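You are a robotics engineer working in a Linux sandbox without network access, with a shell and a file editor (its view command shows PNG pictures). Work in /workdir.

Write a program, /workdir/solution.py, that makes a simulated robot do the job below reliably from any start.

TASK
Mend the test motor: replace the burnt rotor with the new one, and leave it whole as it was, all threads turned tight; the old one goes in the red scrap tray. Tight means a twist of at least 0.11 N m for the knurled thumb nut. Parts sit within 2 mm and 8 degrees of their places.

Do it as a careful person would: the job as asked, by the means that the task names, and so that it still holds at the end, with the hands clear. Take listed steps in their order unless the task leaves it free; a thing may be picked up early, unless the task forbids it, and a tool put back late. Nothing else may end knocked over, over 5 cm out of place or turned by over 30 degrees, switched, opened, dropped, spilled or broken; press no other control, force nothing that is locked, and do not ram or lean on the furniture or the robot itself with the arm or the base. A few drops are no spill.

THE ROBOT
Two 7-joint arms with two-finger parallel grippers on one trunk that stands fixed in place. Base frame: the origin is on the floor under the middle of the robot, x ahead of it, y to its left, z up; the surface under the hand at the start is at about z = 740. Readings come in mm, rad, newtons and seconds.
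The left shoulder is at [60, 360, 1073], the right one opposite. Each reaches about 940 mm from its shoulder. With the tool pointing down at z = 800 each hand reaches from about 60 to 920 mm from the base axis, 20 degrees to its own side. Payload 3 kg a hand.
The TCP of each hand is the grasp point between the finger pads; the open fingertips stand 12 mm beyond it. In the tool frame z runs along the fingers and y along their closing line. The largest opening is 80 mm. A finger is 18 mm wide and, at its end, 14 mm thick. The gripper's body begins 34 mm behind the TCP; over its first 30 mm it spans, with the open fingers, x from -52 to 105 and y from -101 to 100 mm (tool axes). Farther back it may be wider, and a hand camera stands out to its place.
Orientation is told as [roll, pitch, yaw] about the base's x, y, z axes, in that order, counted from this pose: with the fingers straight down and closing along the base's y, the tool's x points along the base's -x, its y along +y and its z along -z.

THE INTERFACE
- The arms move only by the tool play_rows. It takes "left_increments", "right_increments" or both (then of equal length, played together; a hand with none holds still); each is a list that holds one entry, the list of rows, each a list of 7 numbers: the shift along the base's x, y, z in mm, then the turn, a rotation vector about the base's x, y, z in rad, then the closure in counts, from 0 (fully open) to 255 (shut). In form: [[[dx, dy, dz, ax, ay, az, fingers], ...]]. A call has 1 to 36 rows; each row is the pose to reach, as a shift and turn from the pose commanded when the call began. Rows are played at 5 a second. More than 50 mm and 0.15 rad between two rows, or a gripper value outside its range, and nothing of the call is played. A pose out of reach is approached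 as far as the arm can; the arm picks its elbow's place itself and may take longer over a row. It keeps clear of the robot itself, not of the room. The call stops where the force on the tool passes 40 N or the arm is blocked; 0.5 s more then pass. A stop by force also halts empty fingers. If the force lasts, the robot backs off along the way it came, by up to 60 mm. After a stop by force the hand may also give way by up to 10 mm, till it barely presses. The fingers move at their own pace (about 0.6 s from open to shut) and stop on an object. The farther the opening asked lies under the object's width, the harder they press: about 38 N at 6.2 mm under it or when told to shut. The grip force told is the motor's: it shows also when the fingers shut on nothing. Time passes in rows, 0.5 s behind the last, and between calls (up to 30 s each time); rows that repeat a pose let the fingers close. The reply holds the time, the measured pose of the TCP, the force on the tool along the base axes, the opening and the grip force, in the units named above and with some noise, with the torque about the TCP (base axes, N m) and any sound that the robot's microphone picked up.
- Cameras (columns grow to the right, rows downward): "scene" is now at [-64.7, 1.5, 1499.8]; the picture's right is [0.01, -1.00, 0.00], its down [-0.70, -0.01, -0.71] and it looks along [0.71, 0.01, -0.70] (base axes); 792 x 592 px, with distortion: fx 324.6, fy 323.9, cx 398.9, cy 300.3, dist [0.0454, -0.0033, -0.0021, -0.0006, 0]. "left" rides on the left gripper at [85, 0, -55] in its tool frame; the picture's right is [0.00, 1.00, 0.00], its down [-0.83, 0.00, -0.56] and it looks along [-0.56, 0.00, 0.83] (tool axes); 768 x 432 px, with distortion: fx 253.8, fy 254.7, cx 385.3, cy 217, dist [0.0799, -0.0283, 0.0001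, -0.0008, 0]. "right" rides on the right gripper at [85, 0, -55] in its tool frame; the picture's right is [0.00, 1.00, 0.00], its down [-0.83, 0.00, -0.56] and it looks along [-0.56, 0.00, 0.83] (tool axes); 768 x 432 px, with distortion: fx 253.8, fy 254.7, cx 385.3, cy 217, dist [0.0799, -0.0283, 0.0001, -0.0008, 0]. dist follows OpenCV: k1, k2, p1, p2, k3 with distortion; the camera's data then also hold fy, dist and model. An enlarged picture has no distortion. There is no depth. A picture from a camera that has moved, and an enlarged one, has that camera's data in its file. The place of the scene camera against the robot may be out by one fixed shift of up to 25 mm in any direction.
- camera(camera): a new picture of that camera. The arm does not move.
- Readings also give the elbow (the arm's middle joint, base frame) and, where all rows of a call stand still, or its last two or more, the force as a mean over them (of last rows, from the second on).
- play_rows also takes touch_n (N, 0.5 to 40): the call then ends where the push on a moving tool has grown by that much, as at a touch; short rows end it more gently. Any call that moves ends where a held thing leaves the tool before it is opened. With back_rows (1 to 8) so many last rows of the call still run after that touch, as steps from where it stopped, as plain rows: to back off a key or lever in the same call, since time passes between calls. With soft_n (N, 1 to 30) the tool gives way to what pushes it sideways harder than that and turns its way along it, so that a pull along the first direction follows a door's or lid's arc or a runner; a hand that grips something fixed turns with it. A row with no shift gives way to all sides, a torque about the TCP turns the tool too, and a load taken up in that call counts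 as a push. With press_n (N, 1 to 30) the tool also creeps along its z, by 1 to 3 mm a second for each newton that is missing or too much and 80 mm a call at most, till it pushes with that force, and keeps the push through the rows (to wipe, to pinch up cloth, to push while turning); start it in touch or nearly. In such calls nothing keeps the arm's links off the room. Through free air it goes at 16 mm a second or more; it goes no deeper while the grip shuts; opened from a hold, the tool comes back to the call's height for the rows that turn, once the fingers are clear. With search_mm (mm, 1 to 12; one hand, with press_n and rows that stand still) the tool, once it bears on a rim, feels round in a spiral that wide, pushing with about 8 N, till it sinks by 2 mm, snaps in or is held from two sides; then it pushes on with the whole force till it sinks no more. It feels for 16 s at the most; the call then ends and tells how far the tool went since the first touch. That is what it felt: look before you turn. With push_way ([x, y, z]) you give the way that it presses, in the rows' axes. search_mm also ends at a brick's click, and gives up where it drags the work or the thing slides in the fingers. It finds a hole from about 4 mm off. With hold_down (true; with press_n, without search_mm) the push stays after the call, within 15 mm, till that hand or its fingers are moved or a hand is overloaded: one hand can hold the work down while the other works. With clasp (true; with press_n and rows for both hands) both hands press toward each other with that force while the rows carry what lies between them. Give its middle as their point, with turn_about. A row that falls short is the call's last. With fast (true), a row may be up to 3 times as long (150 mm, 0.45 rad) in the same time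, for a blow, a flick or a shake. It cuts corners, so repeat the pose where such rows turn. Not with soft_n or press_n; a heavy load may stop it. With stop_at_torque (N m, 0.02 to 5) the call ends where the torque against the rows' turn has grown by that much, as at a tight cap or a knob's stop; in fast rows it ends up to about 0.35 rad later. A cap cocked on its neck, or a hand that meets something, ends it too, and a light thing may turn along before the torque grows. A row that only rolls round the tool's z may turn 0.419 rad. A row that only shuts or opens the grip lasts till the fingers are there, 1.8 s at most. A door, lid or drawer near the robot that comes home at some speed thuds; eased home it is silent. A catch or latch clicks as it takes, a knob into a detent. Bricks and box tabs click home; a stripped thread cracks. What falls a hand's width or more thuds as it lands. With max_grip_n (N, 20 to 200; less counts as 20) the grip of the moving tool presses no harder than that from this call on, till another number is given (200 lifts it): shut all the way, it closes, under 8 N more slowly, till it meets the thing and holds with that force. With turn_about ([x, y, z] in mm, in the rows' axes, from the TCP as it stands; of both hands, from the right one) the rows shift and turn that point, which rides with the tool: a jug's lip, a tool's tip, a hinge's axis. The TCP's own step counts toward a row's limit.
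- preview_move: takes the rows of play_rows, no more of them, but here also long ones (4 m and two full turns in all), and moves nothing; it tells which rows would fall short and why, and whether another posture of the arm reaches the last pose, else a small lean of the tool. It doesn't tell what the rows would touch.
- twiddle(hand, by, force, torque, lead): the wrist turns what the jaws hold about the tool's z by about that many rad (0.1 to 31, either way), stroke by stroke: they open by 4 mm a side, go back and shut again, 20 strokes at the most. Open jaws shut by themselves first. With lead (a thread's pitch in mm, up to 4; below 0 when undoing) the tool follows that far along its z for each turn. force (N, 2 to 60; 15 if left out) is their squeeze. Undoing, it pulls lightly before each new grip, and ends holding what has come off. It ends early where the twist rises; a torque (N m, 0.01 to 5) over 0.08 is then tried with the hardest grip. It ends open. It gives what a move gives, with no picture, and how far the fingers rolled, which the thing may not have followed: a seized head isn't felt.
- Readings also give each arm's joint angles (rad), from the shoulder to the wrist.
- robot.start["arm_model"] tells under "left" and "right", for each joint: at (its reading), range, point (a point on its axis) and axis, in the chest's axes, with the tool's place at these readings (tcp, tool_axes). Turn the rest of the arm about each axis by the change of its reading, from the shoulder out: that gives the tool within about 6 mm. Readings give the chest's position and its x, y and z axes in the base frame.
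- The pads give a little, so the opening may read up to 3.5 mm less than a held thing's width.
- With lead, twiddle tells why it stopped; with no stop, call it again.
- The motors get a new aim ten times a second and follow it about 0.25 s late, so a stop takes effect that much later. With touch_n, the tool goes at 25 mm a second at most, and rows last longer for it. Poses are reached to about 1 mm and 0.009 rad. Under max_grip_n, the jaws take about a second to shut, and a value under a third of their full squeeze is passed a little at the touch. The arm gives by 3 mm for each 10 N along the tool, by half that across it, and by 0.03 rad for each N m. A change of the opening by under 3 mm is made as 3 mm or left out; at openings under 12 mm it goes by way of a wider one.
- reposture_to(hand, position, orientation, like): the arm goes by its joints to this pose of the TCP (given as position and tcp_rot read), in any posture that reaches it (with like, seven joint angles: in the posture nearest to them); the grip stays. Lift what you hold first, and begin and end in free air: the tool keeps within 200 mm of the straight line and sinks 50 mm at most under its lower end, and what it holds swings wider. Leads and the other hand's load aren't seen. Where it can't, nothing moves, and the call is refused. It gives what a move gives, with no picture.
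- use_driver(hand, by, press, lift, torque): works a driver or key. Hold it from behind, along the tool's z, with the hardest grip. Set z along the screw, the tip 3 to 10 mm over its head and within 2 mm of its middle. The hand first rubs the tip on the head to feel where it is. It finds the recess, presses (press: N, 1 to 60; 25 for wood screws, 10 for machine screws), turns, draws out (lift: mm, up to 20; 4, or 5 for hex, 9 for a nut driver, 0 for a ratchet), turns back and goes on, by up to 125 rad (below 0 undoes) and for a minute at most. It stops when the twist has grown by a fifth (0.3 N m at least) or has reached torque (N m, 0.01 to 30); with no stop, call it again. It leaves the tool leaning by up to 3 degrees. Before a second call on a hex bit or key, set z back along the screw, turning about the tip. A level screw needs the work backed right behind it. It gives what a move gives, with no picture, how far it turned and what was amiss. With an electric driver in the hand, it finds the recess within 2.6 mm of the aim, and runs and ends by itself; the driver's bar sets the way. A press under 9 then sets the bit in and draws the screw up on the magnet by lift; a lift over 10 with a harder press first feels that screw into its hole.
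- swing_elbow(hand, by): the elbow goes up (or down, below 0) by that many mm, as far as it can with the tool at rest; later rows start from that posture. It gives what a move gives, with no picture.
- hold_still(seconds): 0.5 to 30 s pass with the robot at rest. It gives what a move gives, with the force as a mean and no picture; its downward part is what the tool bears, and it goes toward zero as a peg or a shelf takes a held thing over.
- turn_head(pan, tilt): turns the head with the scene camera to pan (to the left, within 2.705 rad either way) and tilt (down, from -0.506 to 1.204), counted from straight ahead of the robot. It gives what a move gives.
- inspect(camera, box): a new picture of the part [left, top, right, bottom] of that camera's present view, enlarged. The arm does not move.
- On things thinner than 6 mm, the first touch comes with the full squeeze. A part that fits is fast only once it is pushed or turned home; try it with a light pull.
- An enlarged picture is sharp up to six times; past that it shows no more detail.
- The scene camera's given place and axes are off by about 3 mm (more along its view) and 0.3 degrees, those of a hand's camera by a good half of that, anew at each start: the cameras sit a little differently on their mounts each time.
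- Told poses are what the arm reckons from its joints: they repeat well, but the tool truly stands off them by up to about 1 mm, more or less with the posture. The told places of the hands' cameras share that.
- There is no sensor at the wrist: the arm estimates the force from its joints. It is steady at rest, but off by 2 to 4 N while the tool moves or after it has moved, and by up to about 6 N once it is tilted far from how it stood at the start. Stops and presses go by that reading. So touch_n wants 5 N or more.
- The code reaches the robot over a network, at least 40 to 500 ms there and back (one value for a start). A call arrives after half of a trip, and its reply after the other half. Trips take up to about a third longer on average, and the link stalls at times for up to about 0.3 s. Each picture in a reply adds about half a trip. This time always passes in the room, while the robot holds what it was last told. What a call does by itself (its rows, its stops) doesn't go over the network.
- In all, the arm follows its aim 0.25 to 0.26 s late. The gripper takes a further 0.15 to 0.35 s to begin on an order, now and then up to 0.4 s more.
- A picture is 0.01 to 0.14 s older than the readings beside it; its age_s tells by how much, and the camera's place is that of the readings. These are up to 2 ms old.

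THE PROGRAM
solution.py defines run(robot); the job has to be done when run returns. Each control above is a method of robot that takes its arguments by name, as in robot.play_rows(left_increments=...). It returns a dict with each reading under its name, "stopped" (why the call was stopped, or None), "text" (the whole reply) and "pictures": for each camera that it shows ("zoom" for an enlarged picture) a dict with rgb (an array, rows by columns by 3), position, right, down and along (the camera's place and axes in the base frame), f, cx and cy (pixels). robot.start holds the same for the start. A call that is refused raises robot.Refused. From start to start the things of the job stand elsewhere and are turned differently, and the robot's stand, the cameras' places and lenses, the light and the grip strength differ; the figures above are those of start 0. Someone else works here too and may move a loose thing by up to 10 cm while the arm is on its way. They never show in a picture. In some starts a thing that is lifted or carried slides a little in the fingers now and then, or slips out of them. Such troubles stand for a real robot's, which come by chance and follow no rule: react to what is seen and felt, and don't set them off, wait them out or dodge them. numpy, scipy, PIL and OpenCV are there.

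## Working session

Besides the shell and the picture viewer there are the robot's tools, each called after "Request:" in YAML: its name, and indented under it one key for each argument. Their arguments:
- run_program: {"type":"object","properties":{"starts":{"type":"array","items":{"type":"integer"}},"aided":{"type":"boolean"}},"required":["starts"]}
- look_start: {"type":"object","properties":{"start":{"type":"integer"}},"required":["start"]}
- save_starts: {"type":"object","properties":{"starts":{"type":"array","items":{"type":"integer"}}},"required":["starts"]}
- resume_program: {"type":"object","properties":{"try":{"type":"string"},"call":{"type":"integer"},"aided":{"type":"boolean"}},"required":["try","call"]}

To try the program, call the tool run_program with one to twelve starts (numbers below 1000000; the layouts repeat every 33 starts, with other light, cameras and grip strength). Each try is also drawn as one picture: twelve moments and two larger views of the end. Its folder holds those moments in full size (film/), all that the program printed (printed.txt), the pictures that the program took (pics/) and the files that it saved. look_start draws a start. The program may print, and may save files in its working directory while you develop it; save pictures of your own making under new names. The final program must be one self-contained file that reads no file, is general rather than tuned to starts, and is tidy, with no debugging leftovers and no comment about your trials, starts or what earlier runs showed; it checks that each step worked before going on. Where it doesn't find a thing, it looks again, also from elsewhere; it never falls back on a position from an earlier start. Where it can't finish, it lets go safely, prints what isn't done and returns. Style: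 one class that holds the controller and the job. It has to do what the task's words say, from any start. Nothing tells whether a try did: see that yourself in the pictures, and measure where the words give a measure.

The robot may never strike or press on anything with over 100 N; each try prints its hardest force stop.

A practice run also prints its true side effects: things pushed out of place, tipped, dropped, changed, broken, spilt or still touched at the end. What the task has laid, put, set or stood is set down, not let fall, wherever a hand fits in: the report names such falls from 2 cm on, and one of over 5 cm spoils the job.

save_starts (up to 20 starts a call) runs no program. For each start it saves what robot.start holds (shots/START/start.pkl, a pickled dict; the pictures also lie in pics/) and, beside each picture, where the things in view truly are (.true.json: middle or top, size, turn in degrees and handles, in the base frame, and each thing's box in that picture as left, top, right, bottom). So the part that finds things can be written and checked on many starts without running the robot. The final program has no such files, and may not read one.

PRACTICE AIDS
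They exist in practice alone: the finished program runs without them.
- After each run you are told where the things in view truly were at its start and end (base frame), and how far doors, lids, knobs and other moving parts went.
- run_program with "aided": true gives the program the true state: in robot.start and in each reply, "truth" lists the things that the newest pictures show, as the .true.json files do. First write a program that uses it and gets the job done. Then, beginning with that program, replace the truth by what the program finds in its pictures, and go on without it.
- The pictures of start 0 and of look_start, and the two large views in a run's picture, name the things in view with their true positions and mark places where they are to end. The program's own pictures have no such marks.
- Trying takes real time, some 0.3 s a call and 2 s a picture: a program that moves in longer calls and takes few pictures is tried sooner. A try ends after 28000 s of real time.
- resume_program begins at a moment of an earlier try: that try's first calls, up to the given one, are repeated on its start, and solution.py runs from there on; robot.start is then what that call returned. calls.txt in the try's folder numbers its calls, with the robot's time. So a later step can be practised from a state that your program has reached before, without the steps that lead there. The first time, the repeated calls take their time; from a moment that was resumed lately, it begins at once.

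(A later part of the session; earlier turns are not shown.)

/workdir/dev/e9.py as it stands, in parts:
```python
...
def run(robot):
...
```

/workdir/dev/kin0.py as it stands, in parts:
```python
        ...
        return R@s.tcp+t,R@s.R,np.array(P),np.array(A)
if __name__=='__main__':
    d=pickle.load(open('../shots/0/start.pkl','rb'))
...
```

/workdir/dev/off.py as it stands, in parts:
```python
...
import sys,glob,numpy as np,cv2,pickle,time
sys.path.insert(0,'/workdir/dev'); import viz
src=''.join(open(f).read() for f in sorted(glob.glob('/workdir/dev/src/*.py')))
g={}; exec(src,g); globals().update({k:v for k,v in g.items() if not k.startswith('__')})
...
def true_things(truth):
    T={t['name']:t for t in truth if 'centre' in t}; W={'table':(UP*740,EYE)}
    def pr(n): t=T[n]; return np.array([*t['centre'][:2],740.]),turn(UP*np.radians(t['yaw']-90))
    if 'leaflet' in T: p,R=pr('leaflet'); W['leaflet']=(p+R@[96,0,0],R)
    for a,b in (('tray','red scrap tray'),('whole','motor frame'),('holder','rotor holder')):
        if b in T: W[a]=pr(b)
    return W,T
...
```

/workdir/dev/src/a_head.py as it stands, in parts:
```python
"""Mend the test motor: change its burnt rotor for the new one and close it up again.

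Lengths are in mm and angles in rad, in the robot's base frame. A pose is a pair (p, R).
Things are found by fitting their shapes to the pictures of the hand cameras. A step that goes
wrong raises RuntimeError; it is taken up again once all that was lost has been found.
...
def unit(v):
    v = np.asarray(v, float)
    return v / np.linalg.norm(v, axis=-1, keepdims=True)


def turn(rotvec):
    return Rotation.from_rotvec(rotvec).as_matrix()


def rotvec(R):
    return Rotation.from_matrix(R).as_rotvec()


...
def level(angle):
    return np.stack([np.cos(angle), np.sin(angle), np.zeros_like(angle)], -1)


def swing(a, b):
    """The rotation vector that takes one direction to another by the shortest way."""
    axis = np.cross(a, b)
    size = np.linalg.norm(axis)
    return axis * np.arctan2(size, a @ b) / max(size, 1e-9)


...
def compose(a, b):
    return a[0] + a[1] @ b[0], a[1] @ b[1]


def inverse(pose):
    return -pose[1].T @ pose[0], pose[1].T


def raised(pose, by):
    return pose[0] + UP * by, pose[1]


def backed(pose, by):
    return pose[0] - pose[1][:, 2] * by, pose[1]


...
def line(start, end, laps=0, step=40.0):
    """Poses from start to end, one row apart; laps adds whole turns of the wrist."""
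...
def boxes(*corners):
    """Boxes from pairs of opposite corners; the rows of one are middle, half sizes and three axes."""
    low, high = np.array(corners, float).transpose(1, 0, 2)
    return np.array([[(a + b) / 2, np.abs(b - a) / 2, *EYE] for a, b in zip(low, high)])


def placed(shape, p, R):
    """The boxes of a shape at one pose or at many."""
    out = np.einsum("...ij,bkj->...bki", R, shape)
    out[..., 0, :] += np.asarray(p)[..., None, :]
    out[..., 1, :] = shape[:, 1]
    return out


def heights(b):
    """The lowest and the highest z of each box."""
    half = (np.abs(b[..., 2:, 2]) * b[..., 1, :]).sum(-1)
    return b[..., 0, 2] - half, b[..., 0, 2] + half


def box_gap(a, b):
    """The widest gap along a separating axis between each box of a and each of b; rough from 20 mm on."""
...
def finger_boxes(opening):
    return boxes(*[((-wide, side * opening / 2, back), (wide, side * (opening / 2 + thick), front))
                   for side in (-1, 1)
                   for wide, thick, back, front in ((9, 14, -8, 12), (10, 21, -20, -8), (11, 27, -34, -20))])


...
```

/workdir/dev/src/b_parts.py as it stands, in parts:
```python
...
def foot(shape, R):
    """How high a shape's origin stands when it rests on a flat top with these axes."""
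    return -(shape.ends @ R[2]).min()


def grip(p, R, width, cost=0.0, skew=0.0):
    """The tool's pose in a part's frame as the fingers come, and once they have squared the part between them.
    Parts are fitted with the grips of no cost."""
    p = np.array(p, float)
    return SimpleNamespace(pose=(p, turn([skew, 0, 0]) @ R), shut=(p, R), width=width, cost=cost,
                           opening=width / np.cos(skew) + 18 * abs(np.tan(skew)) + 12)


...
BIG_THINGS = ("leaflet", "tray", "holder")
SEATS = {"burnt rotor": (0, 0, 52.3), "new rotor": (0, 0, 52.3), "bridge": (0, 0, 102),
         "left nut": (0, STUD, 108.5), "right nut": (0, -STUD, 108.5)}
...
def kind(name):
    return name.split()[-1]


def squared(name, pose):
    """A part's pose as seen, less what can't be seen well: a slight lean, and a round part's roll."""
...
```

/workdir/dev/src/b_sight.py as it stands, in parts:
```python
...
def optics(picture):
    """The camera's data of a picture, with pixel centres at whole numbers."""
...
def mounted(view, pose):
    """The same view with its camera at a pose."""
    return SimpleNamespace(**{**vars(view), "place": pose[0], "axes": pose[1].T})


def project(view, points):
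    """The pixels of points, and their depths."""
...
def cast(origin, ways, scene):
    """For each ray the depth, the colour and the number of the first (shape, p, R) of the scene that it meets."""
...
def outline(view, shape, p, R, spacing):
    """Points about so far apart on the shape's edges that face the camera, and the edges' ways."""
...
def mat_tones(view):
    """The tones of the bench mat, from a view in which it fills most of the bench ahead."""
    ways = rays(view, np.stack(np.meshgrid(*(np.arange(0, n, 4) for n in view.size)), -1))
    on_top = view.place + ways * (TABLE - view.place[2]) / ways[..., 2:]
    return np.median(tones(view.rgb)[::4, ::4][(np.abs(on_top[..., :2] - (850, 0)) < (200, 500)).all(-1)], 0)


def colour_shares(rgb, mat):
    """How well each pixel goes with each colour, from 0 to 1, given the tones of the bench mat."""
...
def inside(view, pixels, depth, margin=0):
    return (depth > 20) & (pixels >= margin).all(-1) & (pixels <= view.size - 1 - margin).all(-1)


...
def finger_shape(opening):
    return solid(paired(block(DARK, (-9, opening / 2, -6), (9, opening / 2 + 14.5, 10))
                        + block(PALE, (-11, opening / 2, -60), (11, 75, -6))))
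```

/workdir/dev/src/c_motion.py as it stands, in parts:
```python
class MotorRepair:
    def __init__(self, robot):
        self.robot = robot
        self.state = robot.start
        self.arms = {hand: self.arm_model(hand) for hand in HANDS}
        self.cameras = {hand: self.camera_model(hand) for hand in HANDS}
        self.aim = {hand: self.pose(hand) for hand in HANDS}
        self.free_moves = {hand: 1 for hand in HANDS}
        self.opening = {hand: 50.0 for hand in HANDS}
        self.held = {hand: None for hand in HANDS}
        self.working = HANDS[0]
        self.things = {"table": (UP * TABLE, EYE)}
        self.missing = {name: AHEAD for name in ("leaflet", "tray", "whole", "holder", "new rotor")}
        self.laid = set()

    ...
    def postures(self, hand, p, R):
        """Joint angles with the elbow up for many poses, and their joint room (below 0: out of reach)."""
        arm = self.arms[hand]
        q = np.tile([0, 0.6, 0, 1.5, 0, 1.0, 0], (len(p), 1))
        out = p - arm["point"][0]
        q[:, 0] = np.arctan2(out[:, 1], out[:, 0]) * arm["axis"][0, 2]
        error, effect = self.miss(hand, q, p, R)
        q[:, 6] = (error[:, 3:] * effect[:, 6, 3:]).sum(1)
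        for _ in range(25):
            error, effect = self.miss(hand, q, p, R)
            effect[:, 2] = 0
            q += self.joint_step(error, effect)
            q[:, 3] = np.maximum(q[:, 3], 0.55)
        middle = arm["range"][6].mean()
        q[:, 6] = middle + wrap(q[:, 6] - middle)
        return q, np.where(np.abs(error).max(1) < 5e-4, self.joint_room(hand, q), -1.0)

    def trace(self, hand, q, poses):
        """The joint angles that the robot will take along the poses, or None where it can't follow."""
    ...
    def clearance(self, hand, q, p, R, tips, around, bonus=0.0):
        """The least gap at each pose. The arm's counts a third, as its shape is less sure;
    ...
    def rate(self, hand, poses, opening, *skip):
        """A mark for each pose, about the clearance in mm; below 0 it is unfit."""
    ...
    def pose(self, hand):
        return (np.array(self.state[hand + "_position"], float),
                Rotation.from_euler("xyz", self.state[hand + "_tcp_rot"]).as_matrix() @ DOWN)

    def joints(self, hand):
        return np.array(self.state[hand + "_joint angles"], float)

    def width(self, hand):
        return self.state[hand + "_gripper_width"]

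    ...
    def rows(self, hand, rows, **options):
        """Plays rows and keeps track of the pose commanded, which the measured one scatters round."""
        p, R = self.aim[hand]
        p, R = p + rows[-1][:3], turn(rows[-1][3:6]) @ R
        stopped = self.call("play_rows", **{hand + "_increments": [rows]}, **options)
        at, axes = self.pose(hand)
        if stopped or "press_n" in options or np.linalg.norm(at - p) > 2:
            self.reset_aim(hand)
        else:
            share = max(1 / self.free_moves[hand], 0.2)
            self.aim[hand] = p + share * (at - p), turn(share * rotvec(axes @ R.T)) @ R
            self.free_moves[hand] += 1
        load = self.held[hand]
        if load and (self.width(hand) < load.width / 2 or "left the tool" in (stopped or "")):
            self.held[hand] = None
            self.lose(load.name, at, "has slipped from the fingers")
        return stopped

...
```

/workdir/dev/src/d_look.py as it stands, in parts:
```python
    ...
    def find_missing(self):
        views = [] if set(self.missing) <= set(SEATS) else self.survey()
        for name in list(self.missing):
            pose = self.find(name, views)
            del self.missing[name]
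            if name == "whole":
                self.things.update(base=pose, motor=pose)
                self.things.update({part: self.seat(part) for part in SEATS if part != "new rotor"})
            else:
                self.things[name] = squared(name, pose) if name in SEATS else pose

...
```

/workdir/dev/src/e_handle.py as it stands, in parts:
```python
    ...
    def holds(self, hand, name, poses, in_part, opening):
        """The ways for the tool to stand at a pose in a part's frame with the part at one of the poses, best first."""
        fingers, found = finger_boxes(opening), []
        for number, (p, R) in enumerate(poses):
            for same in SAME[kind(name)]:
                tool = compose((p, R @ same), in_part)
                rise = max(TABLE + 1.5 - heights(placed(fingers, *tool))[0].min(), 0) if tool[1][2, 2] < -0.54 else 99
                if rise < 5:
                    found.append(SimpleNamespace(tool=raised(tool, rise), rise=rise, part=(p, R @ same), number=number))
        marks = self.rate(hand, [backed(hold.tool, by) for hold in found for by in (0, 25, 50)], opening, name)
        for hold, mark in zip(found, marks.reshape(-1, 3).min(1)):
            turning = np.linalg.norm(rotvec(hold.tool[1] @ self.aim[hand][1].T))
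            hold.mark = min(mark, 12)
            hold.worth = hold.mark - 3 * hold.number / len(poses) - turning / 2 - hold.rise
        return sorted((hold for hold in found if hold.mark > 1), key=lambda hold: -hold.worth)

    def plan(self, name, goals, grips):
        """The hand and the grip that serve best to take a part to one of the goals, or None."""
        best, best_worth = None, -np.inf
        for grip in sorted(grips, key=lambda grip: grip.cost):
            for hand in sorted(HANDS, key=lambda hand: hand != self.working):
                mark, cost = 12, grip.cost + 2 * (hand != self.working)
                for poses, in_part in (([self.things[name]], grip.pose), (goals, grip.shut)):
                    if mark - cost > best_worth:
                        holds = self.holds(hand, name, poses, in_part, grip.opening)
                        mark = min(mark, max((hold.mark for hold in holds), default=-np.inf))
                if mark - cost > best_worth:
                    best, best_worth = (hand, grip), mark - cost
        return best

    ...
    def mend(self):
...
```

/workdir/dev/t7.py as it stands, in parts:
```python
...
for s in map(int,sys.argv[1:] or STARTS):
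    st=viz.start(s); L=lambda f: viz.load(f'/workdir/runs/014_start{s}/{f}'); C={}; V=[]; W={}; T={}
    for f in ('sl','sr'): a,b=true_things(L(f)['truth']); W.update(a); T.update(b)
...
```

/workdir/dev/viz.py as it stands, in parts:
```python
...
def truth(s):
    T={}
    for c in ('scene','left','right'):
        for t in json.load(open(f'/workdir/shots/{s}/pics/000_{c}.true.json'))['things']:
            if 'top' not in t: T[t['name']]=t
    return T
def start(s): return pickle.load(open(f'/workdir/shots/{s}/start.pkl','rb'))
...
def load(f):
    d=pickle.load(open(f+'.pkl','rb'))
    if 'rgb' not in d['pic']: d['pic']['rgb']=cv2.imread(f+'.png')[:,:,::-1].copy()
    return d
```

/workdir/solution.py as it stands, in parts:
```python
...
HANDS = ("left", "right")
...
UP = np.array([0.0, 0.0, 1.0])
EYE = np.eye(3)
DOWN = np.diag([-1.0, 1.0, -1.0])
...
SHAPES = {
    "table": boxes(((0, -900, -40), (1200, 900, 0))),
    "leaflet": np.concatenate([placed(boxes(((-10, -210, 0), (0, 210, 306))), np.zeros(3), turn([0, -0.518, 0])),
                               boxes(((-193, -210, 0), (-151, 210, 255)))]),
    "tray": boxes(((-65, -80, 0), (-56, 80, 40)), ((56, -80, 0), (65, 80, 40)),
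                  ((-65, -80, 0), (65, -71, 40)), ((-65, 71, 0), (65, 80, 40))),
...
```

```bash
cd /workdir/dev; cat > fake.py <<'E'
"""kinematic stand-in with ideal sight, to catch logic errors before a run.  fake.py [-s slip_prob] starts..."""
import sys,os,glob,pickle,time,numpy as np
sys.path.insert(0,'/workdir/dev'); import viz
src=''.join(open(f).read() for f in sorted(glob.glob('/workdir/dev/src/*.py')))
exec(compile(src,'/tmp/all.py','exec')); open('/tmp/all.py','w').write(src)
np.set_printoptions(precision=1,suppress=True,linewidth=200)
def layout(s):
    T=viz.truth(s)
    for f in ('sl','sr'):
        fn=f'/workdir/runs/014_start{s}/{f}'
        if os.path.exists(fn+'.pkl'): T.update({t['name']:t for t in viz.load(fn)['truth'] if 'centre' in t})
    W={'table':(UP*740,EYE)}
    def pr(n): t=T[n]; return np.array([*t['centre'][:2],740.]),turn(UP*np.radians(t['yaw']-90))
    p,R=pr('leaflet'); W['leaflet']=(p+R@[96,0,0],R); W['tray']=pr('red scrap tray'); W['base']=W['motor']=pr('motor frame')
    W['holder']=pr('rotor holder') if 'rotor holder' in T else (np.array([950,-400,740.]),EYE)
    for n in SEATS: W[n]=compose(W['motor'],(np.array(SEATS[n],float),EYE))
    t=T['new rotor']; ax=level(np.radians(t['yaw']+90))*(1 if FLIPS.get(s%33,1)>0 else -1); ax[2]=np.cos(np.radians(t['tilt']))*(1 if t['tilt']<90 else -1)*0
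    W['new rotor']=squared('new rotor',(np.array(t['centre'])-ax*6+UP*.3,np.column_stack([UP,np.cross(ax,UP),ax])))
    return W
FLIPS={}
class Fake:
    class Refused(Exception): pass
    def __init__(s,start,slip,seed):
        s.start=viz.start(start); s.st={k:v for k,v in s.start.items() if k not in('pictures','arm_model')}; s.st['text']=''; s.st['stopped']=None
        s.m=MotorRepair(s); s.m.state=s.st; s.W=layout(start); s.hold={}; s.slip=slip; s.rng=np.random.default_rng(seed); s.worst=(99,''); s.pics=0; s.gap={n:0. for n in NUTS}; s.slips=0
    def out(s,stopped=None): s.st['stopped']=stopped; return dict(s.st)
    def setp(s,h,p,R,q):
        s.st[h+'_position']=list(map(float,np.round(p,1))); s.st[h+'_tcp_rot']=list(map(float,np.round(Rotation.from_matrix(R@DOWN).as_euler('xyz'),3))); s.st[h+'_joint angles']=list(map(float,np.round(q,3)))
        if h in s.hold and s.hold[h][0] not in s.gap: s.W[s.hold[h][0]]=compose((p,R),s.hold[h][1])
    def seat(s,n): return compose(s.W['motor'],(np.array(SEATS[n],float),EYE))
    def jaws(s,h,w):
        tool=s.m.pose(h)
        if h in s.hold:
            n,_,width=s.hold[h]
            if w>width: del s.hold[h]; s.drop(n) if not any(v[0]==n for v in s.hold.values()) else 0
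            else: w=width
        elif w<s.st[h+'_gripper_width']:
            pad=placed(boxes(((-9,-s.st[h+'_gripper_width']/2,-8),(9,s.st[h+'_gripper_width']/2,12))),*tool)
            for n in SEATS if w<1 else ():
                p,R=s.W[n]
                if box_gap(placed(SHAPES[n].boxes,p,R),pad).min()<-2:
                    c=[(np.linalg.norm(compose((p,R@S),g.pose)[0]-tool[0])+30*np.linalg.norm(rotvec(R@S@g.pose[1]@tool[1].T)),i) for i,g in enumerate(GRIPS[kind(n)]) for S in SAME[kind(n)]]
                    d,i=min(c); g=GRIPS[kind(n)][i]
                    if d>14: continue
                    if kind(n)=='rotor': y=tool[1][:,1]; R=turn(swing(R[:,2],unit(R[:,2]-y*(y@R[:,2]))))@R
                    s.hold[h]=(n,compose(inverse(tool),(p,R)),g.width-1); w=g.width-1
        s.st[h+'_gripper_width']=round(w,1)
    def drop(s,n,wild=False):
        if n in s.gap: return
        p,R=s.W[n]; a=s.seat(n)
        if np.linalg.norm((p-a[0])[:2])<3 and abs(R[2,2])>.99 and p[2]-a[0][2]<20:
            if n in NUTS: s.gap[n]=THREAD; s.W[n]=raised(a,THREAD)
            else: s.W[n]=(a[0],R)
            return
        rests=RESTS[kind(n)]
        if wild:
            r=rests[s.rng.integers(len(rests))]
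            for _ in range(200):
                R=turn(UP*s.rng.uniform(0,6.3))@r; q=np.append(p[:2]+s.rng.normal(0,45,2),740+foot(SHAPES[n],r))
                if 610<q[0]<900 and box_gap(placed(SHAPES[n].boxes,q,R),np.concatenate([placed(SHAPES[k].boxes,*v) for k,v in s.W.items() if k not in(n,'table')])).min()>3: break
            s.W[n]=(q,R); print('   ** slipped',n,q,R[2]); return
        ups=[S@r[2] for r in rests[:1]+(rests[1:] if n=='bridge' else []) for S in SAME[kind(n)]+[FLIP]]; u=max(ups,key=lambda u:u@R[2]); R=turn(swing(R@u,UP))@R
        fl=743 if (abs(compose(inverse(s.W['tray']),(p,R))[0][:2])<(60,75)).all() else 740
        fall=p[2]-fl-foot(SHAPES[n],R)
        if fall>12: print('   !! fall',n,fall)
        s.W[n]=(np.append(p[:2],fl+foot(SHAPES[n],R)),R)
    def play_rows(s,left_increments=None,right_increments=None,**k):
        for h,rows in(('left',left_increments),('right',right_increments)):
            if not rows: continue
            rows=np.array(rows[0]); assert len(rows)<=36
            p,R=s.m.pose(h); poses=[(p+r[:3],turn(r[3:6])@R) for r in rows]
            if 'press_n' in k and h in s.hold and not rows[-1,3:6].any():
                n=s.hold[h][0]; poses=[raised((p,R),s.seat(n)[0][2]+THREAD*(n in NUTS)-s.W[n][0][2])]
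                if n in NUTS: s.gap[n]=THREAD; s.W[n]=raised(s.seat(n),THREAD)
            for a,b in zip([(p,R)]+poses,poses):
                v=rotvec(b[1]@a[1].T); roll=np.linalg.norm(np.cross(v,a[1][:,2]))<5e-3
                assert np.linalg.norm(a[0]-b[0])<=50 and np.linalg.norm(v)<=(0.419 if roll else 0.15),(a,b)
            if np.linalg.norm(rows[0,:6])<1e-9: s.jaws(h,80-rows[0,6]*80/255)
            fine=[x for a,b in zip([(p,R)]+poses,poses) for x in line(a,b,step=8)]
            q=s.m.trace(h,s.m.joints(h),fine)
            if q is None: print('   !! cannot follow',h,poses[-1][0]); return s.out('out of reach')
            w=80-rows[-1,6]*80/255; n=s.hold[h][0] if h in s.hold else None
            P,RR=map(np.array,zip(*fine)); wd=s.st[h+'_gripper_width'] if n else min(w,s.st[h+'_gripper_width'])
            for name,v in s.W.items():
                if name==n: continue
                ar=placed(SHAPES[name].boxes,*v)
                tips=finger_boxes(wd)
                if n and name not in('motor','base','table','tray','bridge','new rotor','burnt rotor'): tips=np.concatenate([tips,placed(SHAPES[n].boxes,*s.hold[h][1])])
                g=s.m.clearance(h,q,P,RR,tips,ar).min()
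                if g<s.worst[0] and name!='table' or g<-.5: s.worst=(round(g,1),name,s.st['t']); 
                if g<-1: print('   !! touch',h,name,round(g,1),poses[-1][0],'holding',n)
            if n in s.gap and abs(rows[-1,5])>3:
                s.gap[n]-=-rows[-1,5]*PITCH/6.283; s.W[n]=raised(s.seat(n),s.gap[n]); assert 0<s.gap[n]<THREAD+.01,s.gap
            s.setp(h,*poses[-1],q[-1]); s.jaws(h,w); s.st['t']=round(s.st['t']+.2*len(rows)+.7,1)
            if n and n not in s.gap and np.linalg.norm(poses[-1][0]-p)>60 and s.rng.random()<s.slip:
                del s.hold[h]; s.st[h+'_gripper_width']=0; s.drop(n,True); s.slips+=1; return s.out('left the tool')
        return s.out()
    def swing_elbow(s,hand,by):
        p,R=s.m.pose(hand); q,room=s.m.postures(hand,p[None],R[None])
        if room[0]>0: s.setp(hand,p,R,q[0])
        s.st['t']+=1; return s.out()
    def twiddle(s,hand,by,**k):
        s.jaws(hand,0); n=s.hold[hand][0]; p,R=s.m.pose(hand)
        if by<0:
            s.st['t']+=(THREAD-s.gap.pop(n))/PITCH*6.28*4; s.hold[hand]=(n,inverse(GRIPS['nut'][0].pose),17); s.setp(hand,p+UP*5,R,s.m.joints(hand)); return s.out('it has come off its thread and is still held')
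        s.st['t']+=s.gap[n]/PITCH*6.28*4; s.gap[n]=0; s.W[n]=s.seat(n); s.jaws(hand,27); return s.out('the twist at the wrist rose to the torque asked for')
class Blind(MotorRepair):
    def picture(self,hand,point=None,size=0):
        F.pics+=1; tool=self.pose(hand); c=self.cameras[hand]; v=mounted(c.lens,compose(tool,c.mount)); v.tool=tool; c.mat=0; load=self.held[hand]
        v.own=[None]+([(SHAPES[load.name],*compose(tool,inverse(load.pose)))] if load else []); return v
    def pick(self,hand,name,grip):
        if V: print('  pick',hand,name,'cost',round(grip.cost,1),self.things[name][0],'t',round(F.st['t']),round(time.time()-T0))
        return super().pick(hand,name,grip)
    def set_down(self,hand,rests):
        n=self.held[hand].name; super().set_down(hand,rests)
        if V: print('  set',hand,n,self.things[n][0],'t',round(F.st['t']),round(time.time()-T0))
    def hand_over(self,name): print('  hand over',name); return super().hand_over(name)
def named(shape): return next((n for n in SHAPES if SHAPES[n] is shape),'motor').replace('whole','motor')
def visible(views,n):
    p=F.W[n][0]+UP*3; sc=[(SHAPES[k],*v) for k,v in F.W.items() if k!=n and n in SEATS and k!='table' and not(k in('motor','base','bridge') and np.linalg.norm((p-F.W['motor'][0])[:2])<40)]
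    return any(inside(v,*project(v,p)) and cast(v.place,(p-v.place)[None],sc)[0][0]>.9 for v in views)
def fit(views,scene,shape,pose,spread,reach=4.,axes=EYE):
    if shape.radius<60 and not any(shape is x for x in SHAPES.values()): return pose,0
    n=named(shape); p,R=F.W[n]
    if n in SEATS:
        z=R[:,2]*(np.sign(R[:,2]@pose[1][:,2]) if n in NUTS else 1)
        R=turn(swing(pose[1][:,2],z))@pose[1] if n!='bridge' else max((R,R@FLIP),key=lambda r:np.trace(r.T@pose[1]))
    if np.linalg.norm(p-pose[0])>10 or np.linalg.norm(rotvec(R@pose[1].T))>.3: return pose,0
    if not visible(views,n): print('   !! hidden',n); return pose,0
    return (p+F.rng.normal(0,.25,3),R),.6
def search(views,scene,shape,*a): n=named(shape); return [F.W[n]] if visible(views,n) else []
if __name__=='__main__':
    a=sys.argv[1:]; slip=0; V='-v' in a; a=[x for x in a if x!='-v']; seed=0
    if '-s' in a: i=a.index('-s'); slip=float(a[i+1]); del a[i:i+2]
    if '-f' in a: a.remove('-f'); FLIPS={i:-1 for i in range(33)}
    if '-r' in a: i=a.index('-r'); seed=int(a[i+1]); del a[i:i+2]
    for st in map(int,a or range(33)):
        F=Fake(st,slip,st+100*seed); T0=time.time(); print('== start',st); Blind(F).mend()
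        ok=all(np.linalg.norm(F.W[n][0]-F.seat(n)[0])<1 for n in SEATS if n!='burnt rotor')
        print('   ',st,'OK' if ok else 'FAILED','sim',round(F.st['t']),'cpu',round(time.time()-T0),'pics',F.pics,'slips',F.slips,'worst',F.worst,flush=True)
E
python fake.py -v 0 2>&1 | tail -40
```

```text
== start 0
  set left left nut [840.  240.1 746.6] t 99 1
  set right right nut [ 800.5 -240.3  746.5] t 176 2
  pick right bridge cost 0.0 [ 720.1 -119.9  842.1] t 176 3
  set right bridge [ 839.9 -319.5  771.7] t 198 3
  pick right burnt rotor cost 0.0 [ 720.4 -119.5  792.8] t 198 4
  set right burnt rotor [717.4 109.  756.9] t 222 5
  hand over new rotor
Trouble: the new rotor lies where no hand can take it
  hand over new rotor
Trouble: the new rotor lies where no hand can take it
  hand over new rotor
Trouble: the new rotor lies where no hand can take it
  hand over new rotor
Trouble: the new rotor lies where no hand can take it
  hand over new rotor
Trouble: the new rotor lies where no hand can take it
  hand over new rotor
Trouble: the new rotor lies where no hand can take it
  hand over new rotor
Trouble: the new rotor lies where no hand can take it
Not done: put in the new rotor, put on the bridge, tighten the left nut, tighten the right nut
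    0 FAILED sim 226 cpu 13 pics 18 slips 0 worst (np.float64(0.7), 'left nut', 27.2)
```

```bash
cd /workdir/dev; cat > /tmp/d1.py <<'E'
import sys; sys.path.insert(0,'/workdir/dev')
import fake; from fake import *
s=int(sys.argv[1]); F=fake.F=Fake(s,0,0); m=Blind(F); m.things=dict(F.W)
for n in ('bridge',*NUTS,'burnt rotor'): del m.things[n]
name='new rotor'; p,R=m.things[name]; print(p,R[:,2])
for h in HANDS:
  out=[]
  for i,g in enumerate(GRIPS['rotor']):
    for j,S in enumerate(SAME['rotor']):
        tool=compose((p,R@S),g.pose)
        if tool[1][2,2]>-.54: continue
        rise=max(TABLE+1.5-heights(placed(finger_boxes(g.opening),*tool))[0].min(),0)
        if rise>12: continue
        t=raised(tool,rise); mk=m.rate(h,[backed(t,b) for b in (0,25,50)],g.opening,name)
        out.append((round(mk.min(),1),i,j,round(g.cost,1),round(rise,1),mk))
  out.sort(key=lambda o:-o[0])
  for o in out[:6]: print(h,o)
E
python /tmp/d1.py 0; grep -n "^(" /workdir/runs/011_start0/printed.txt | head; head -c 900 /workdir/runs/011_start0/printed.txt
```

```text
[623.8 -67.3 754.3] [-0.5  0.9 -0. ]
left (np.float64(7.4), 2, 1, 1, np.float64(7.6), array([ 7.4, 12.2, 18.6]))
left (np.float64(6.0), 22, 1, 2.3, np.float64(8.6), array([ 6. , 10.2, 14.6]))
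left (np.float64(0.9), 45, 1, 5.0, np.float64(10.9), array([ 0.9, 16.5, 24.1]))
left (np.float64(-0.3), 14, 0, 3.7, np.float64(1.6), array([-0.3,  1.3,  7.4]))
left (np.float64(-0.4), 34, 0, 5.0, np.float64(1.6), array([-0.4, -0.4,  6.1]))
left (np.float64(-1.2), 6, 1, 2.4, np.float64(9.9), array([-1.2,  3.6, 18.2]))
right (np.float64(7.5), 2, 1, 1, np.float64(7.6), array([ 7.5, 12.2, 18.6]))
right (np.float64(6.0), 21, 1, 2.3, np.float64(8.6), array([ 6. , 10.2, 14.6]))
right (np.float64(6.0), 22, 1, 2.3, np.float64(8.6), array([ 6. , 10.2, 12.7]))
right (np.float64(0.9), 45, 1, 5.0, np.float64(10.9), array([ 0.9, 16.5, 21.4]))
right (np.float64(-0.2), 14, 0, 3.7, np.float64(1.6), array([-0.2,  1.4,  7.4]))
right (np.float64(-0.4), 34, 0, 5.0, np.float64(1.6), array([-0.4, -0.4,  6.1]))
1:(np.float64(4.121694797345486), np.float64(7.121694797345486), 0, 90, 15, np.float64(40.0), array([624.75, -65.58, 761.89]))
2:(np.float64(0.9416419504639046), np.float64(5.441641950463905), -15, 90, 15, np.float64(45.81081851524254), array([625.13, -66.02, 762.64]))
3:(np.float64(0.9416419504639046), np.float64(5.441641950463905), -15, 90, 15, np.float64(45.81081851524254), array([625.13, -66.02, 762.64]))
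4:(np.float64(-1.443585516106026), np.float64(6.556414483893974), -30, 70, 15, np.float64(54.7239199200323), array([626.27, -62.26, 766.07]))
(np.float64(4.121694797345486), np.float64(7.121694797345486), 0, 90, 15, np.float64(40.0), array([624.75, -65.58, 761.89]))
(np.float64(0.9416419504639046), np.float64(5.441641950463905), -15, 90, 15, np.float64(45.81081851524254), array([625.13, -66.02, 762.64]))
(np.float64(0.9416419504639046), np.float64(5.441641950463905), -15, 90, 15, np.float64(45.81081851524254), array([625.13, -66.02, 762.64]))
(np.float64(-1.443585516106026), np.float64(6.556414483893974), -30, 70, 15, np.float64(54.7239199200323), array([626.27, -62.26, 766.07]))
  290.0 play_ r [636.4, -59.2, 810.3] [-0.265, 0.003, -1.091] F [1.8, 1.4, 1.0] w 39.9 0.2 q -0.305 1.426 
  290.9 swing r [636.6, -60.1, 810.1] [-0.265, 0.003, -1.091] F [1.2, 1.5, 0.8] w 39.9 0.0 q -0.305 1.426 ['right hand out of reach, approached as far as the arm can: row 1']
  293.0 play_ r [624.8, -65.9, 761.9] [-0.265, 0.003, -1.091] F [0.5, 0
```

```bash
cd /workdir/dev; python - <<'E'
s=open('src/e_handle.py').read()
old=s[s.index("                if rise < 5:"):s.index("    def plan(")]
new='''                if rise < 9:
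                    found.append(SimpleNamespace(tool=raised(tool, rise), rise=rise, part=(p, R @ same), number=number))
        marks = self.rate(hand, [backed(hold.tool, by) for hold in found for by in (0, 25, 50)], opening, name)
        marks = marks.reshape(-1, 3).min(1)
        for hold, mark in zip(found, marks):
            turning = np.linalg.norm(rotvec(hold.tool[1] @ self.aim[hand][1].T))
            hold.mark = min(mark, 12) - hold.rise / 3
            hold.worth = hold.mark - 3 * hold.number / len(poses) - turning / 2
        return sorted((hold for hold, mark in zip(found, marks) if mark > 1), key=lambda hold: -hold.worth)

'''
s=s.replace(old,new)
open('src/e_handle.py','w').write(s)
s=open('src/d_look.py').read()
s=s.replace('''                self.things.update(base=pose, motor=pose)
''','''                self.things.update(base=pose, motor=pose)
                self.working = "left" if pose[0][1] > 0 else "right"
''')
open('src/d_look.py','w').write(s)
E
export OMP_NUM_THREADS=1 OPENBLAS_NUM_THREADS=1
(python fake.py $(seq 0 16) > /tmp/f1.txt 2>&1 &); python fake.py $(seq 17 32) > /tmp/f2.txt 2>&1; sleep 15; cat /tmp/f1.txt /tmp/f2.txt | grep -v "== start" | uniq -c | cut -c1-170
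```

```text
      2    !! hidden motor
      1 The motor is mended.
      1     0 OK sim 496 cpu 10 pics 39 slips 0 worst (np.float64(0.3), 'left nut', np.float64(300.9))
      2    !! hidden motor
      1 The motor is mended.
      1     1 OK sim 517 cpu 10 pics 39 slips 0 worst (np.float64(0.0), 'left nut', np.float64(312.8))
      2    !! hidden motor
      1 The motor is mended.
      1     2 OK sim 481 cpu 9 pics 39 slips 0 worst (np.float64(-0.6), 'holder', np.float64(216.8))
      2    !! hidden motor
      1 The motor is mended.
      1     3 OK sim 496 cpu 7 pics 36 slips 0 worst (np.float64(0.1), 'motor', np.float64(198.3))
      2    !! hidden motor
      1 The motor is mended.
      1     4 OK sim 491 cpu 10 pics 39 slips 0 worst (np.float64(-0.7), 'left nut', np.float64(296.2))
      2    !! hidden motor
      1 The motor is mended.
      1     5 OK sim 516 cpu 11 pics 39 slips 0 worst (np.float64(0.2), 'motor', np.float64(201.4))
      2    !! hidden motor
      1   hand over bridge
      1 Trouble: the bridge lies where no hand can take it
      1   hand over bridge
      1 Trouble: the bridge lies where no hand can take it
      1   hand over bridge
      1 Trouble: the bridge lies where no hand can take it
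      1   hand over bridge
      1 Trouble: the bridge lies where no hand can take it
      1   hand over bridge
      1 Trouble: the bridge lies where no hand can take it
      1   hand over bridge
      1 Trouble: the bridge lies where no hand can take it
      1   hand over bridge
      1 Trouble: the bridge lies where no hand can take it
      1 Not done: put on the bridge, tighten the left nut, tighten the right nut
      1     6 FAILED sim 282 cpu 16 pics 25 slips 0 worst (np.float64(0.5), 'motor', np.float64(203.6))
      2    !! hidden motor
      1 The motor is mended.
      1     7 OK sim 490 cpu 8 pics 36 slips 0 worst (np.float64(0.4), 'right nut', np.float64(408.3))
      2    !! hidden motor
      1 The motor is mended.
      1     8 OK sim 521 cpu 11 pics 39 slips 0 worst (np.float64(0.0), 'right nut', np.float64(425.6))
      1   hand over new rotor
      1 Trouble: the new rotor lies where no hand can take it
      1   hand over new rotor
      1 Trouble: the new rotor lies where no hand can take it
      1   hand over new rotor
      1 Trouble: the new rotor lies where no hand can take it
      1   hand over new rotor
      1 Trouble: the new rotor lies where no hand can take it
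      1   hand over new rotor
      1 Trouble: the new rotor lies where no hand can take it
      1   hand over new rotor
      1 Trouble: the new rotor lies where no hand can take it
      1   hand over new rotor
      1 Trouble: the new rotor lies where no hand can take it
      1 Not done: put in the new rotor, put on the bridge, tighten the left nut, tighten the right nut
      1     9 FAILED sim 221 cpu 14 pics 18 slips 0 worst (np.float64(0.5), 'right nut', np.float64(147.8))
      2    !! hidden motor
      1 The motor is mended.
      1     10 OK sim 506 cpu 9 pics 39 slips 0 worst (np.float64(0.4), 'right nut', np.float64(466.3))
      2    !! hidden motor
      1 The motor is mended.
      1     11 OK sim 478 cpu 7 pics 36 slips 0 worst (np.float64(0.4), 'right nut', np.float64(380.9))
      2    !! hidden motor
      1 The motor is mended.
      1     12 OK sim 490 cpu 9 pics 39 slips 0 worst (np.float64(0.3), 'right nut', np.float64(406.6))
      1   hand over new rotor
      1 Trouble: the new rotor lies where no hand can take it
      1   hand over new rotor
      1 Trouble: the new rotor lies where no hand can take it
      1   hand over new rotor
      1 Trouble: the new rotor lies where no hand can take it
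      1   hand over new rotor
      1 Trouble: the new rotor lies where no hand can take it
      1   hand over new rotor
      1 Trouble: the new rotor lies where no hand can take it
      1   hand over new rotor
      1 Trouble: the new rotor lies where no hand can take it
      1   hand over new rotor
      1 Trouble: the new rotor lies where no hand can take it
      1 Not done: put in the new rotor, put on the bridge, tighten the left nut, tighten the right nut
      1     13 FAILED sim 216 cpu 14 pics 18 slips 0 worst (np.float64(0.5), 'left nut', 27.6)
      1   hand over new rotor
      1 Trouble: the new rotor lies where no hand can take it
      1   hand over new rotor
      1 Trouble: the new rotor lies where no hand can take it
      1   hand over new rotor
      1 Trouble: the new rotor lies where no hand can take it
      1   hand over new rotor
      1 Trouble: the new rotor lies where no hand can take it
      1   hand over new rotor
      1 Trouble: the new rotor lies where no hand can take it
      1   hand over new rotor
      1 Trouble: the new rotor lies where no hand can take it
      1   hand over new rotor
      1 Trouble: the new rotor lies where no hand can take it
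      1 Not done: put in the new rotor, put on the bridge, tighten the left nut, tighten the right nut
      1     14 FAILED sim 220 cpu 15 pics 18 slips 0 worst (np.float64(0.6), 'left nut', 67.9)
      1   hand over new rotor
      1 Trouble: the new rotor lies where no hand can take it
      1   hand over new rotor
      1 Trouble: the new rotor lies where no hand can take it
      1   hand over new rotor
      1 Trouble: the new rotor lies where no hand can take it
      1   hand over new rotor
      1 Trouble: the new rotor lies where no hand can take it
      1   hand over new rotor
      1 Trouble: the new rotor lies where no hand can take it
      1   hand over new rotor
      1 Trouble: the new rotor lies where no hand can take it
      1   hand over new rotor
      1 Trouble: the new rotor lies where no hand can take it
      1 Not done: put in the new rotor, put on the bridge, tighten the left nut, tighten the right nut
      1     15 FAILED sim 222 cpu 14 pics 18 slips 0 worst (np.float64(0.6), 'motor', np.float64(202.1))
      2    !! hidden motor
      1 The motor is mended.
      1     17 OK sim 484 cpu 10 pics 39 slips 0 worst (np.float64(0.2), 'right nut', np.float64(399.9))
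      2    !! hidden motor
      7 Trouble: the left arm finds no clear way
      1 Not done: put on the bridge, tighten the left nut, tighten the right nut
      1     18 FAILED sim 284 cpu 8 pics 25 slips 0 worst (np.float64(0.6), 'motor', np.float64(196.3))
      2    !! hidden motor
      1 The motor is mended.
      1     19 OK sim 521 cpu 10 pics 39 slips 0 worst (np.float64(0.3), 'motor', np.float64(195.1))
      1   hand over new rotor
      1 Trouble: the new rotor lies where no hand can take it
      1   hand over new rotor
      1 Trouble: the new rotor lies where no hand can take it
      1   hand over new rotor
      1 Trouble: the new rotor lies where no hand can take it
      1   hand over new rotor
      1 Trouble: the new rotor lies where no hand can take it
      1   hand over new rotor
      1 Trouble: the new rotor lies where no hand can take it
      1   hand over new rotor
      1 Trouble: the new rotor lies where no hand can take it
      1   hand over new rotor
      1 Trouble: the new rotor lies where no hand can take it
      1 Not done: put in the new rotor, put on the bridge, tighten the left nut, tighten the right nut
      1     20 FAILED sim 221 cpu 11 pics 18 slips 0 worst (np.float64(0.4), 'motor', np.float64(200.3))
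      1   hand over new rotor
      1 Trouble: the new rotor lies where no hand can take it
      1   hand over new rotor
      1 Trouble: the new rotor lies where no hand can take it
      1   hand over new rotor
      1 Trouble: the new rotor lies where no hand can take it
      1   hand over new rotor
      1 Trouble: the new rotor lies where no hand can take it
      1   hand over new rotor
      1 Trouble: the new rotor lies where no hand can take it
      1   hand over new rotor
      1 Trouble: the new rotor lies where no hand can take it
      1   hand over new rotor
      1 Trouble: the new rotor lies where no hand can take it
      1 Not done: put in the new rotor, put on the bridge, tighten the left nut, tighten the right nut
      1     21 FAILED sim 208 cpu 13 pics 18 slips 0 worst (np.float64(0.6), 'left nut', 64.5)
      1   hand over new rotor
      1 Trouble: the new rotor lies where no hand can take it
      1   hand over new rotor
      1 Trouble: the new rotor lies where no hand can take it
      1   hand over new rotor
      1 Trouble: the new rotor lies where no hand can take it
      1   hand over new rotor
      1 Trouble: the new rotor lies where no hand can take it
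      1   hand over new rotor
      1 Trouble: the new rotor lies where no hand can take it
      1   hand over new rotor
      1 Trouble: the new rotor lies where no hand can take it
      1   hand over new rotor
      1 Trouble: the new rotor lies where no hand can take it
      1 Not done: put in the new rotor, put on the bridge, tighten the left nut, tighten the right nut
      1     22 FAILED sim 220 cpu 13 pics 18 slips 0 worst (np.float64(0.5), 'motor', np.float64(199.6))
      2    !! hidden motor
      1 The motor is mended.
      1     23 OK sim 482 cpu 10 pics 39 slips 0 worst (np.float64(0.5), 'left nut', np.float64(304.6))
      2    !! hidden motor
      1 The motor is mended.
      1     24 OK sim 483 cpu 8 pics 36 slips 0 worst (np.float64(0.3), 'right nut', np.float64(401.3))
      1   hand over new rotor
      1 Trouble: the new rotor lies where no hand can take it
      1   hand over new rotor
      1 Trouble: the new rotor lies where no hand can take it
      1   hand over new rotor
      1 Trouble: the new rotor lies where no hand can take it
      1   hand over new rotor
      1 Trouble: the new rotor lies where no hand can take it
      1   hand over new rotor
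      1 Trouble: the new rotor lies where no hand can take it
      1   hand over new rotor
      1 Trouble: the new rotor lies where no hand can take it
      1   hand over new rotor
      1 Trouble: the new rotor lies where no hand can take it
      1 Not done: put in the new rotor, put on the bridge, tighten the left nut, tighten the right nut
      1     25 FAILED sim 215 cpu 12 pics 18 slips 0 worst (np.float64(0.6), 'right nut', np.float64(100.1))
      1    !! touch right holder -4.0 [ 828.6 -228.1  754.2] holding new rotor
      2    !! hidden motor
      1 The motor is mended.
      1     26 OK sim 484 cpu 9 pics 39 slips 0 worst (np.float64(-4.0), 'holder', np.float64(218.7))
      2    !! hidden motor
      1 The motor is mended.
      1     27 OK sim 510 cpu 9 pics 39 slips 0 worst (np.float64(0.4), 'right nut', np.float64(412.5))
      2    !! hidden motor
      1 The motor is mended.
      1     28 OK sim 480 cpu 8 pics 39 slips 0 worst (np.float64(0.5), 'left nut', np.float64(302.5))
      1    !! touch right holder -3.0 [ 693.9 -261.4  755.3] holding new rotor
      2    !! hidden motor
      1 The motor is mended.
      1     29 OK sim 500 cpu 9 pics 39 slips 0 worst (np.float64(-3.0), 'holder', np.float64(211.3))
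      1    !! touch right holder -2.2 [ 701.  -132.3  754.1] holding new rotor
      1    !! cannot follow right [ 641.8 -417.6  866.4]
      1 Trouble: the right arm was stopped: out of reach
      1    !! cannot follow right [ 641.8 -417.6  866.4]
      1 Trouble: the right arm was stopped: out of reach
      1    !! cannot follow right [ 641.8 -417.6  866.4]
      1 Trouble: the right arm was stopped: out of reach
      1    !! cannot follow right [ 641.8 -417.6  866.4]
      1 Trouble: the right arm was stopped: out of reach
      1    !! cannot follow right [ 641.8 -417.6  866.4]
      1 Trouble: the right arm was stopped: out of reach
      1    !! cannot follow right [ 641.8 -417.6  866.4]
      1 Trouble: the right arm was stopped: out of reach
      1    !! cannot follow right [ 641.8 -417.6  866.4]
      1 Trouble: the right arm was stopped: out of reach
      1    !! cannot follow right [ 641.8 -417.6  866.4]
      1 Trouble: the right arm was stopped: out of reach
      1    !! cannot follow right [ 641.8 -417.6  866.4]
      1 Trouble: the right arm was stopped: out of reach
      1 Not done: put in the new rotor, put on the bridge, tighten the left nut, tighten the right nut
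      1     30 FAILED sim 234 cpu 11 pics 22 slips 0 worst (np.float64(-2.2), 'holder', np.float64(210.0))
      1   hand over new rotor
      1 Trouble: the new rotor lies where no hand can take it
      1   hand over new rotor
      1 Trouble: the new rotor lies where no hand can take it
      1   hand over new rotor
      1 Trouble: the new rotor lies where no hand can take it
      1   hand over new rotor
      1 Trouble: the new rotor lies where no hand can take it
      1   hand over new rotor
      1 Trouble: the new rotor lies where no hand can take it
      1   hand over new rotor
      1 Trouble: the new rotor lies where no hand can take it
      1   hand over new rotor
      1 Trouble: the new rotor lies where no hand can take it
      1 Not done: put in the new rotor, put on the bridge, tighten the left nut, tighten the right nut
      1     31 FAILED sim 220 cpu 14 pics 18 slips 0 worst (np.float64(0.2), 'motor', np.float64(200.2))
      1   hand over new rotor
      1 Trouble: the new rotor lies where no hand can take it
      1   hand over new rotor
      1 Trouble: the new rotor lies where no hand can take it
      1   hand over new rotor
      1 Trouble: the new rotor lies where no hand can take it
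      1   hand over new rotor
      1 Trouble: the new rotor lies where no hand can take it
      1   hand over new rotor
      1 Trouble: the new rotor lies where no hand can take it
      1   hand over new rotor
      1 Trouble: the new rotor lies where no hand can take it
      1   hand over new rotor
      1 Trouble: the new rotor lies where no hand can take it
      1 Not done: put in the new rotor, put on the bridge, tighten the left nut, tighten the right nut
      1     32 FAILED sim 225 cpu 13 pics 18 slips 0 worst (np.float64(0.3), 'motor', np.float64(203.8))
```

```bash
cd /workdir/dev; ls /tmp/surv.pkl; cat > /tmp/d2.py <<'E'
import sys; sys.path.insert(0,'/workdir/dev')
import fake; from fake import *
S=pickle.load(open('/tmp/surv.pkl','rb'))
for s,(K,C) in S.items():
    W=layout(s); print(s,K['rotor'][0],K['rotor'][1][:,2].round(2).tolist(),W['new rotor'][1][:,2].round(2).tolist(),viz.truth(s)['new rotor']['yaw'],viz.truth(s)['new rotor']['tilt'])
E
python /tmp/d2.py
```

```text
/tmp/surv.pkl
0 [538.4 -65.6 754. ] [0.01, -1.0, 0.0] [-0.47, 0.88, -0.0] 28.0 90
2 [ 758.9 -126.8  754.2] [-0.98, -0.2, -0.04] [0.98, 0.19, 0.0] -79.0 95
5 [622.6  54.6 754.1] [0.82, 0.57, 0.01] [-0.83, -0.56, -0.0] 124.0 90
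9 [762.6  43.5 754.1] [-0.84, 0.55, -0.01] [-0.84, 0.54, -0.0] 57.0 90
10 [ 879.5 -132.4  756.4] [0.95, 0.32, -0.01] [-0.95, -0.31, -0.0] 108.0 90
13 [814.8  -3.7 754. ] [-0.69, -0.72, -0.0] [0.69, 0.72, -0.0] -44.0 90
14 [793.1  81.6 755.4] [-0.99, 0.08, 0.07] [0.99, -0.1, 0.0] -96.0 82
20 [757.5  48.5 754.6] [0.96, 0.26, -0.02] [0.97, 0.26, -0.0] -75.0 90
21 [ 630.8 -115.   754.5] [0.46, -0.89, -0.0] [-0.45, 0.89, -0.0] 27.0 90
25 [ 916.2 -155.9  755.3] [-0.79, -0.62, 0.0] [0.79, 0.62, -0.0] -52.0 90
29 [ 706.2 -263.1  754.7] [-1.0, 0.0, -0.05] [1.0, 0.0, 0.0] -90.0 95
31 [641.8  33.5 754.8] [0.85, -0.53, 0.0] [0.81, -0.59, 0.0] -126.0 89
```

```bash
cd /workdir/dev; cat > off.py <<'E'
"""offline helpers"""
import sys,glob,numpy as np,cv2,pickle,time
sys.path.insert(0,'/workdir/dev'); import viz
src=''.join(open(f).read() for f in sorted(glob.glob('/workdir/dev/src/*.py')))
open('/tmp/all.py','w').write(src); exec(compile(src,'/tmp/all.py','exec'))
np.set_printoptions(precision=2,suppress=True,linewidth=200)
STARTS=[0,2,5,9,10,13,14,20,21,25,29,31]
def dress(v,rgb,mat=None):
    v.raw=rgb; v.rgb=cv2.GaussianBlur(rgb.astype(np.float32),(0,0),0.8); v.mat=mat_tones(v) if mat is None else mat; v.shares=colour_shares(v.rgb,v.mat); return v
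def draw(view,scene,up=1,col=(0,255,0),im=None):
    if im is None: im=cv2.resize(view.raw[:,:,::-1],None,fx=up,fy=up,interpolation=cv2.INTER_CUBIC)
    for sh,p,R in scene:
        if sh.radius>1000: continue
        P,_=outline(view,sh,p,R,np.linalg.norm(p-view.place)/view.focal[0]*3/up)
        px,d=project(view,P); ok=(d>5)&(px>0).all(1)&(px<view.size).all(1); P,px,d=P[ok],px[ok],d[ok]
        if not len(P): continue
        dd,_,_=cast(view.place,(P-view.place)/d[:,None],scene)
        for u,v in ((px[dd>d-.3]+.5)*up-.5).round().astype(int):
            if v<im.shape[0] and u<im.shape[1]: im[v,u]=col
    return im
def sheet(ims,cols,out='/tmp/a.png'):
    h=max(i.shape[0] for i in ims); w=max(i.shape[1] for i in ims); S=np.zeros((h*-(-len(ims)//cols),w*cols,3),np.uint8)
    for k,i in enumerate(ims): S[k//cols*h:k//cols*h+i.shape[0],k%cols*w:k%cols*w+i.shape[1]]=i
    cv2.imwrite(out,S)
def pose_of(last,h): return np.array(last[h+'_position']),Rotation.from_euler('xyz',last[h+'_tcp_rot']).as_matrix()@DOWN
E
cat > /tmp/d3.py <<'E'
import sys; sys.path.insert(0,'/workdir/dev')
from off import *
import fake
out={}
for s in range(33):
    st=viz.start(s); W=fake.layout(s); V=[]
    for h in HANDS:
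        v=optics(st['pictures'][h]); v.own=[(finger_shape(80),*pose_of(st,h))]; V.append(dress(v,st['pictures'][h]['rgb']))
    p,R=W['new rotor']; sc=[(SHAPES[n],*W[n]) for n in W if n!='new rotor']; r=[]
    for sg in (1,-1):
        ax=R[:,2]*sg; po=(p+R[:,2]*6-ax*6,np.column_stack([UP,np.cross(ax,UP),ax]))
        r.append(fit(V,sc,SHAPES['new rotor'],po,[3,3,1,.05,.05,.05],4)[1])
    out[s]=1 if r[0]>r[1] else -1; print(s,np.round(r,2),out[s],end=' | ')
print(out)
E
python /tmp/d3.py
```

```text
0 [0.7 0.3] 1 | 1 [0.3 0.7] -1 | 2 [0.3 0.5] -1 | 3 [0.2 0.5] -1 | 4 [0.3 0.6] -1 | 5 [0.3 0.8] -1 | 6 [0.3 0.6] -1 | 7 [0.3 0.6] -1 | 8 [0.3 0.5] -1 | 9 [0.7 0.3] 1 | 10 [0.4 0.6] -1 | 11 [0.3 0.6] -1 | 12 [0.2 0.5] -1 | 13 [0.3 0.7] -1 | 14 [0.3 0.6] -1 | 15 [0.3 0.7] -1 | 16 [0.3 0.7] -1 | 17 [0.4 0.8] -1 | 18 [0.3 0.5] -1 | 19 [0.3 0.6] -1 | 20 [0.7 0.3] 1 | 21 [0.3 0.7] -1 | 22 [0.3 0.6] -1 | 23 [0.3 0.5] -1 | 24 [0.3 0.8] -1 | 25 [0.2 0.5] -1 | 26 [0.3 0.6] -1 | 27 [0.3 0.7] -1 | 28 [0.3 0.5] -1 | 29 [0.3 0.7] -1 | 30 [0.3 0.7] -1 | 31 [0.7 0.2] 1 | 32 [0.7 0.3] 1 | {0: 1, 1: -1, 2: -1, 3: -1, 4: -1, 5: -1, 6: -1, 7: -1, 8: -1, 9: 1, 10: -1, 11: -1, 12: -1, 13: -1, 14: -1, 15: -1, 16: -1, 17: -1, 18: -1, 19: -1, 20: 1, 21: -1, 22: -1, 23: -1, 24: -1, 25: -1, 26: -1, 27: -1, 28: -1, 29: -1, 30: -1, 31: 1, 32: 1}
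```

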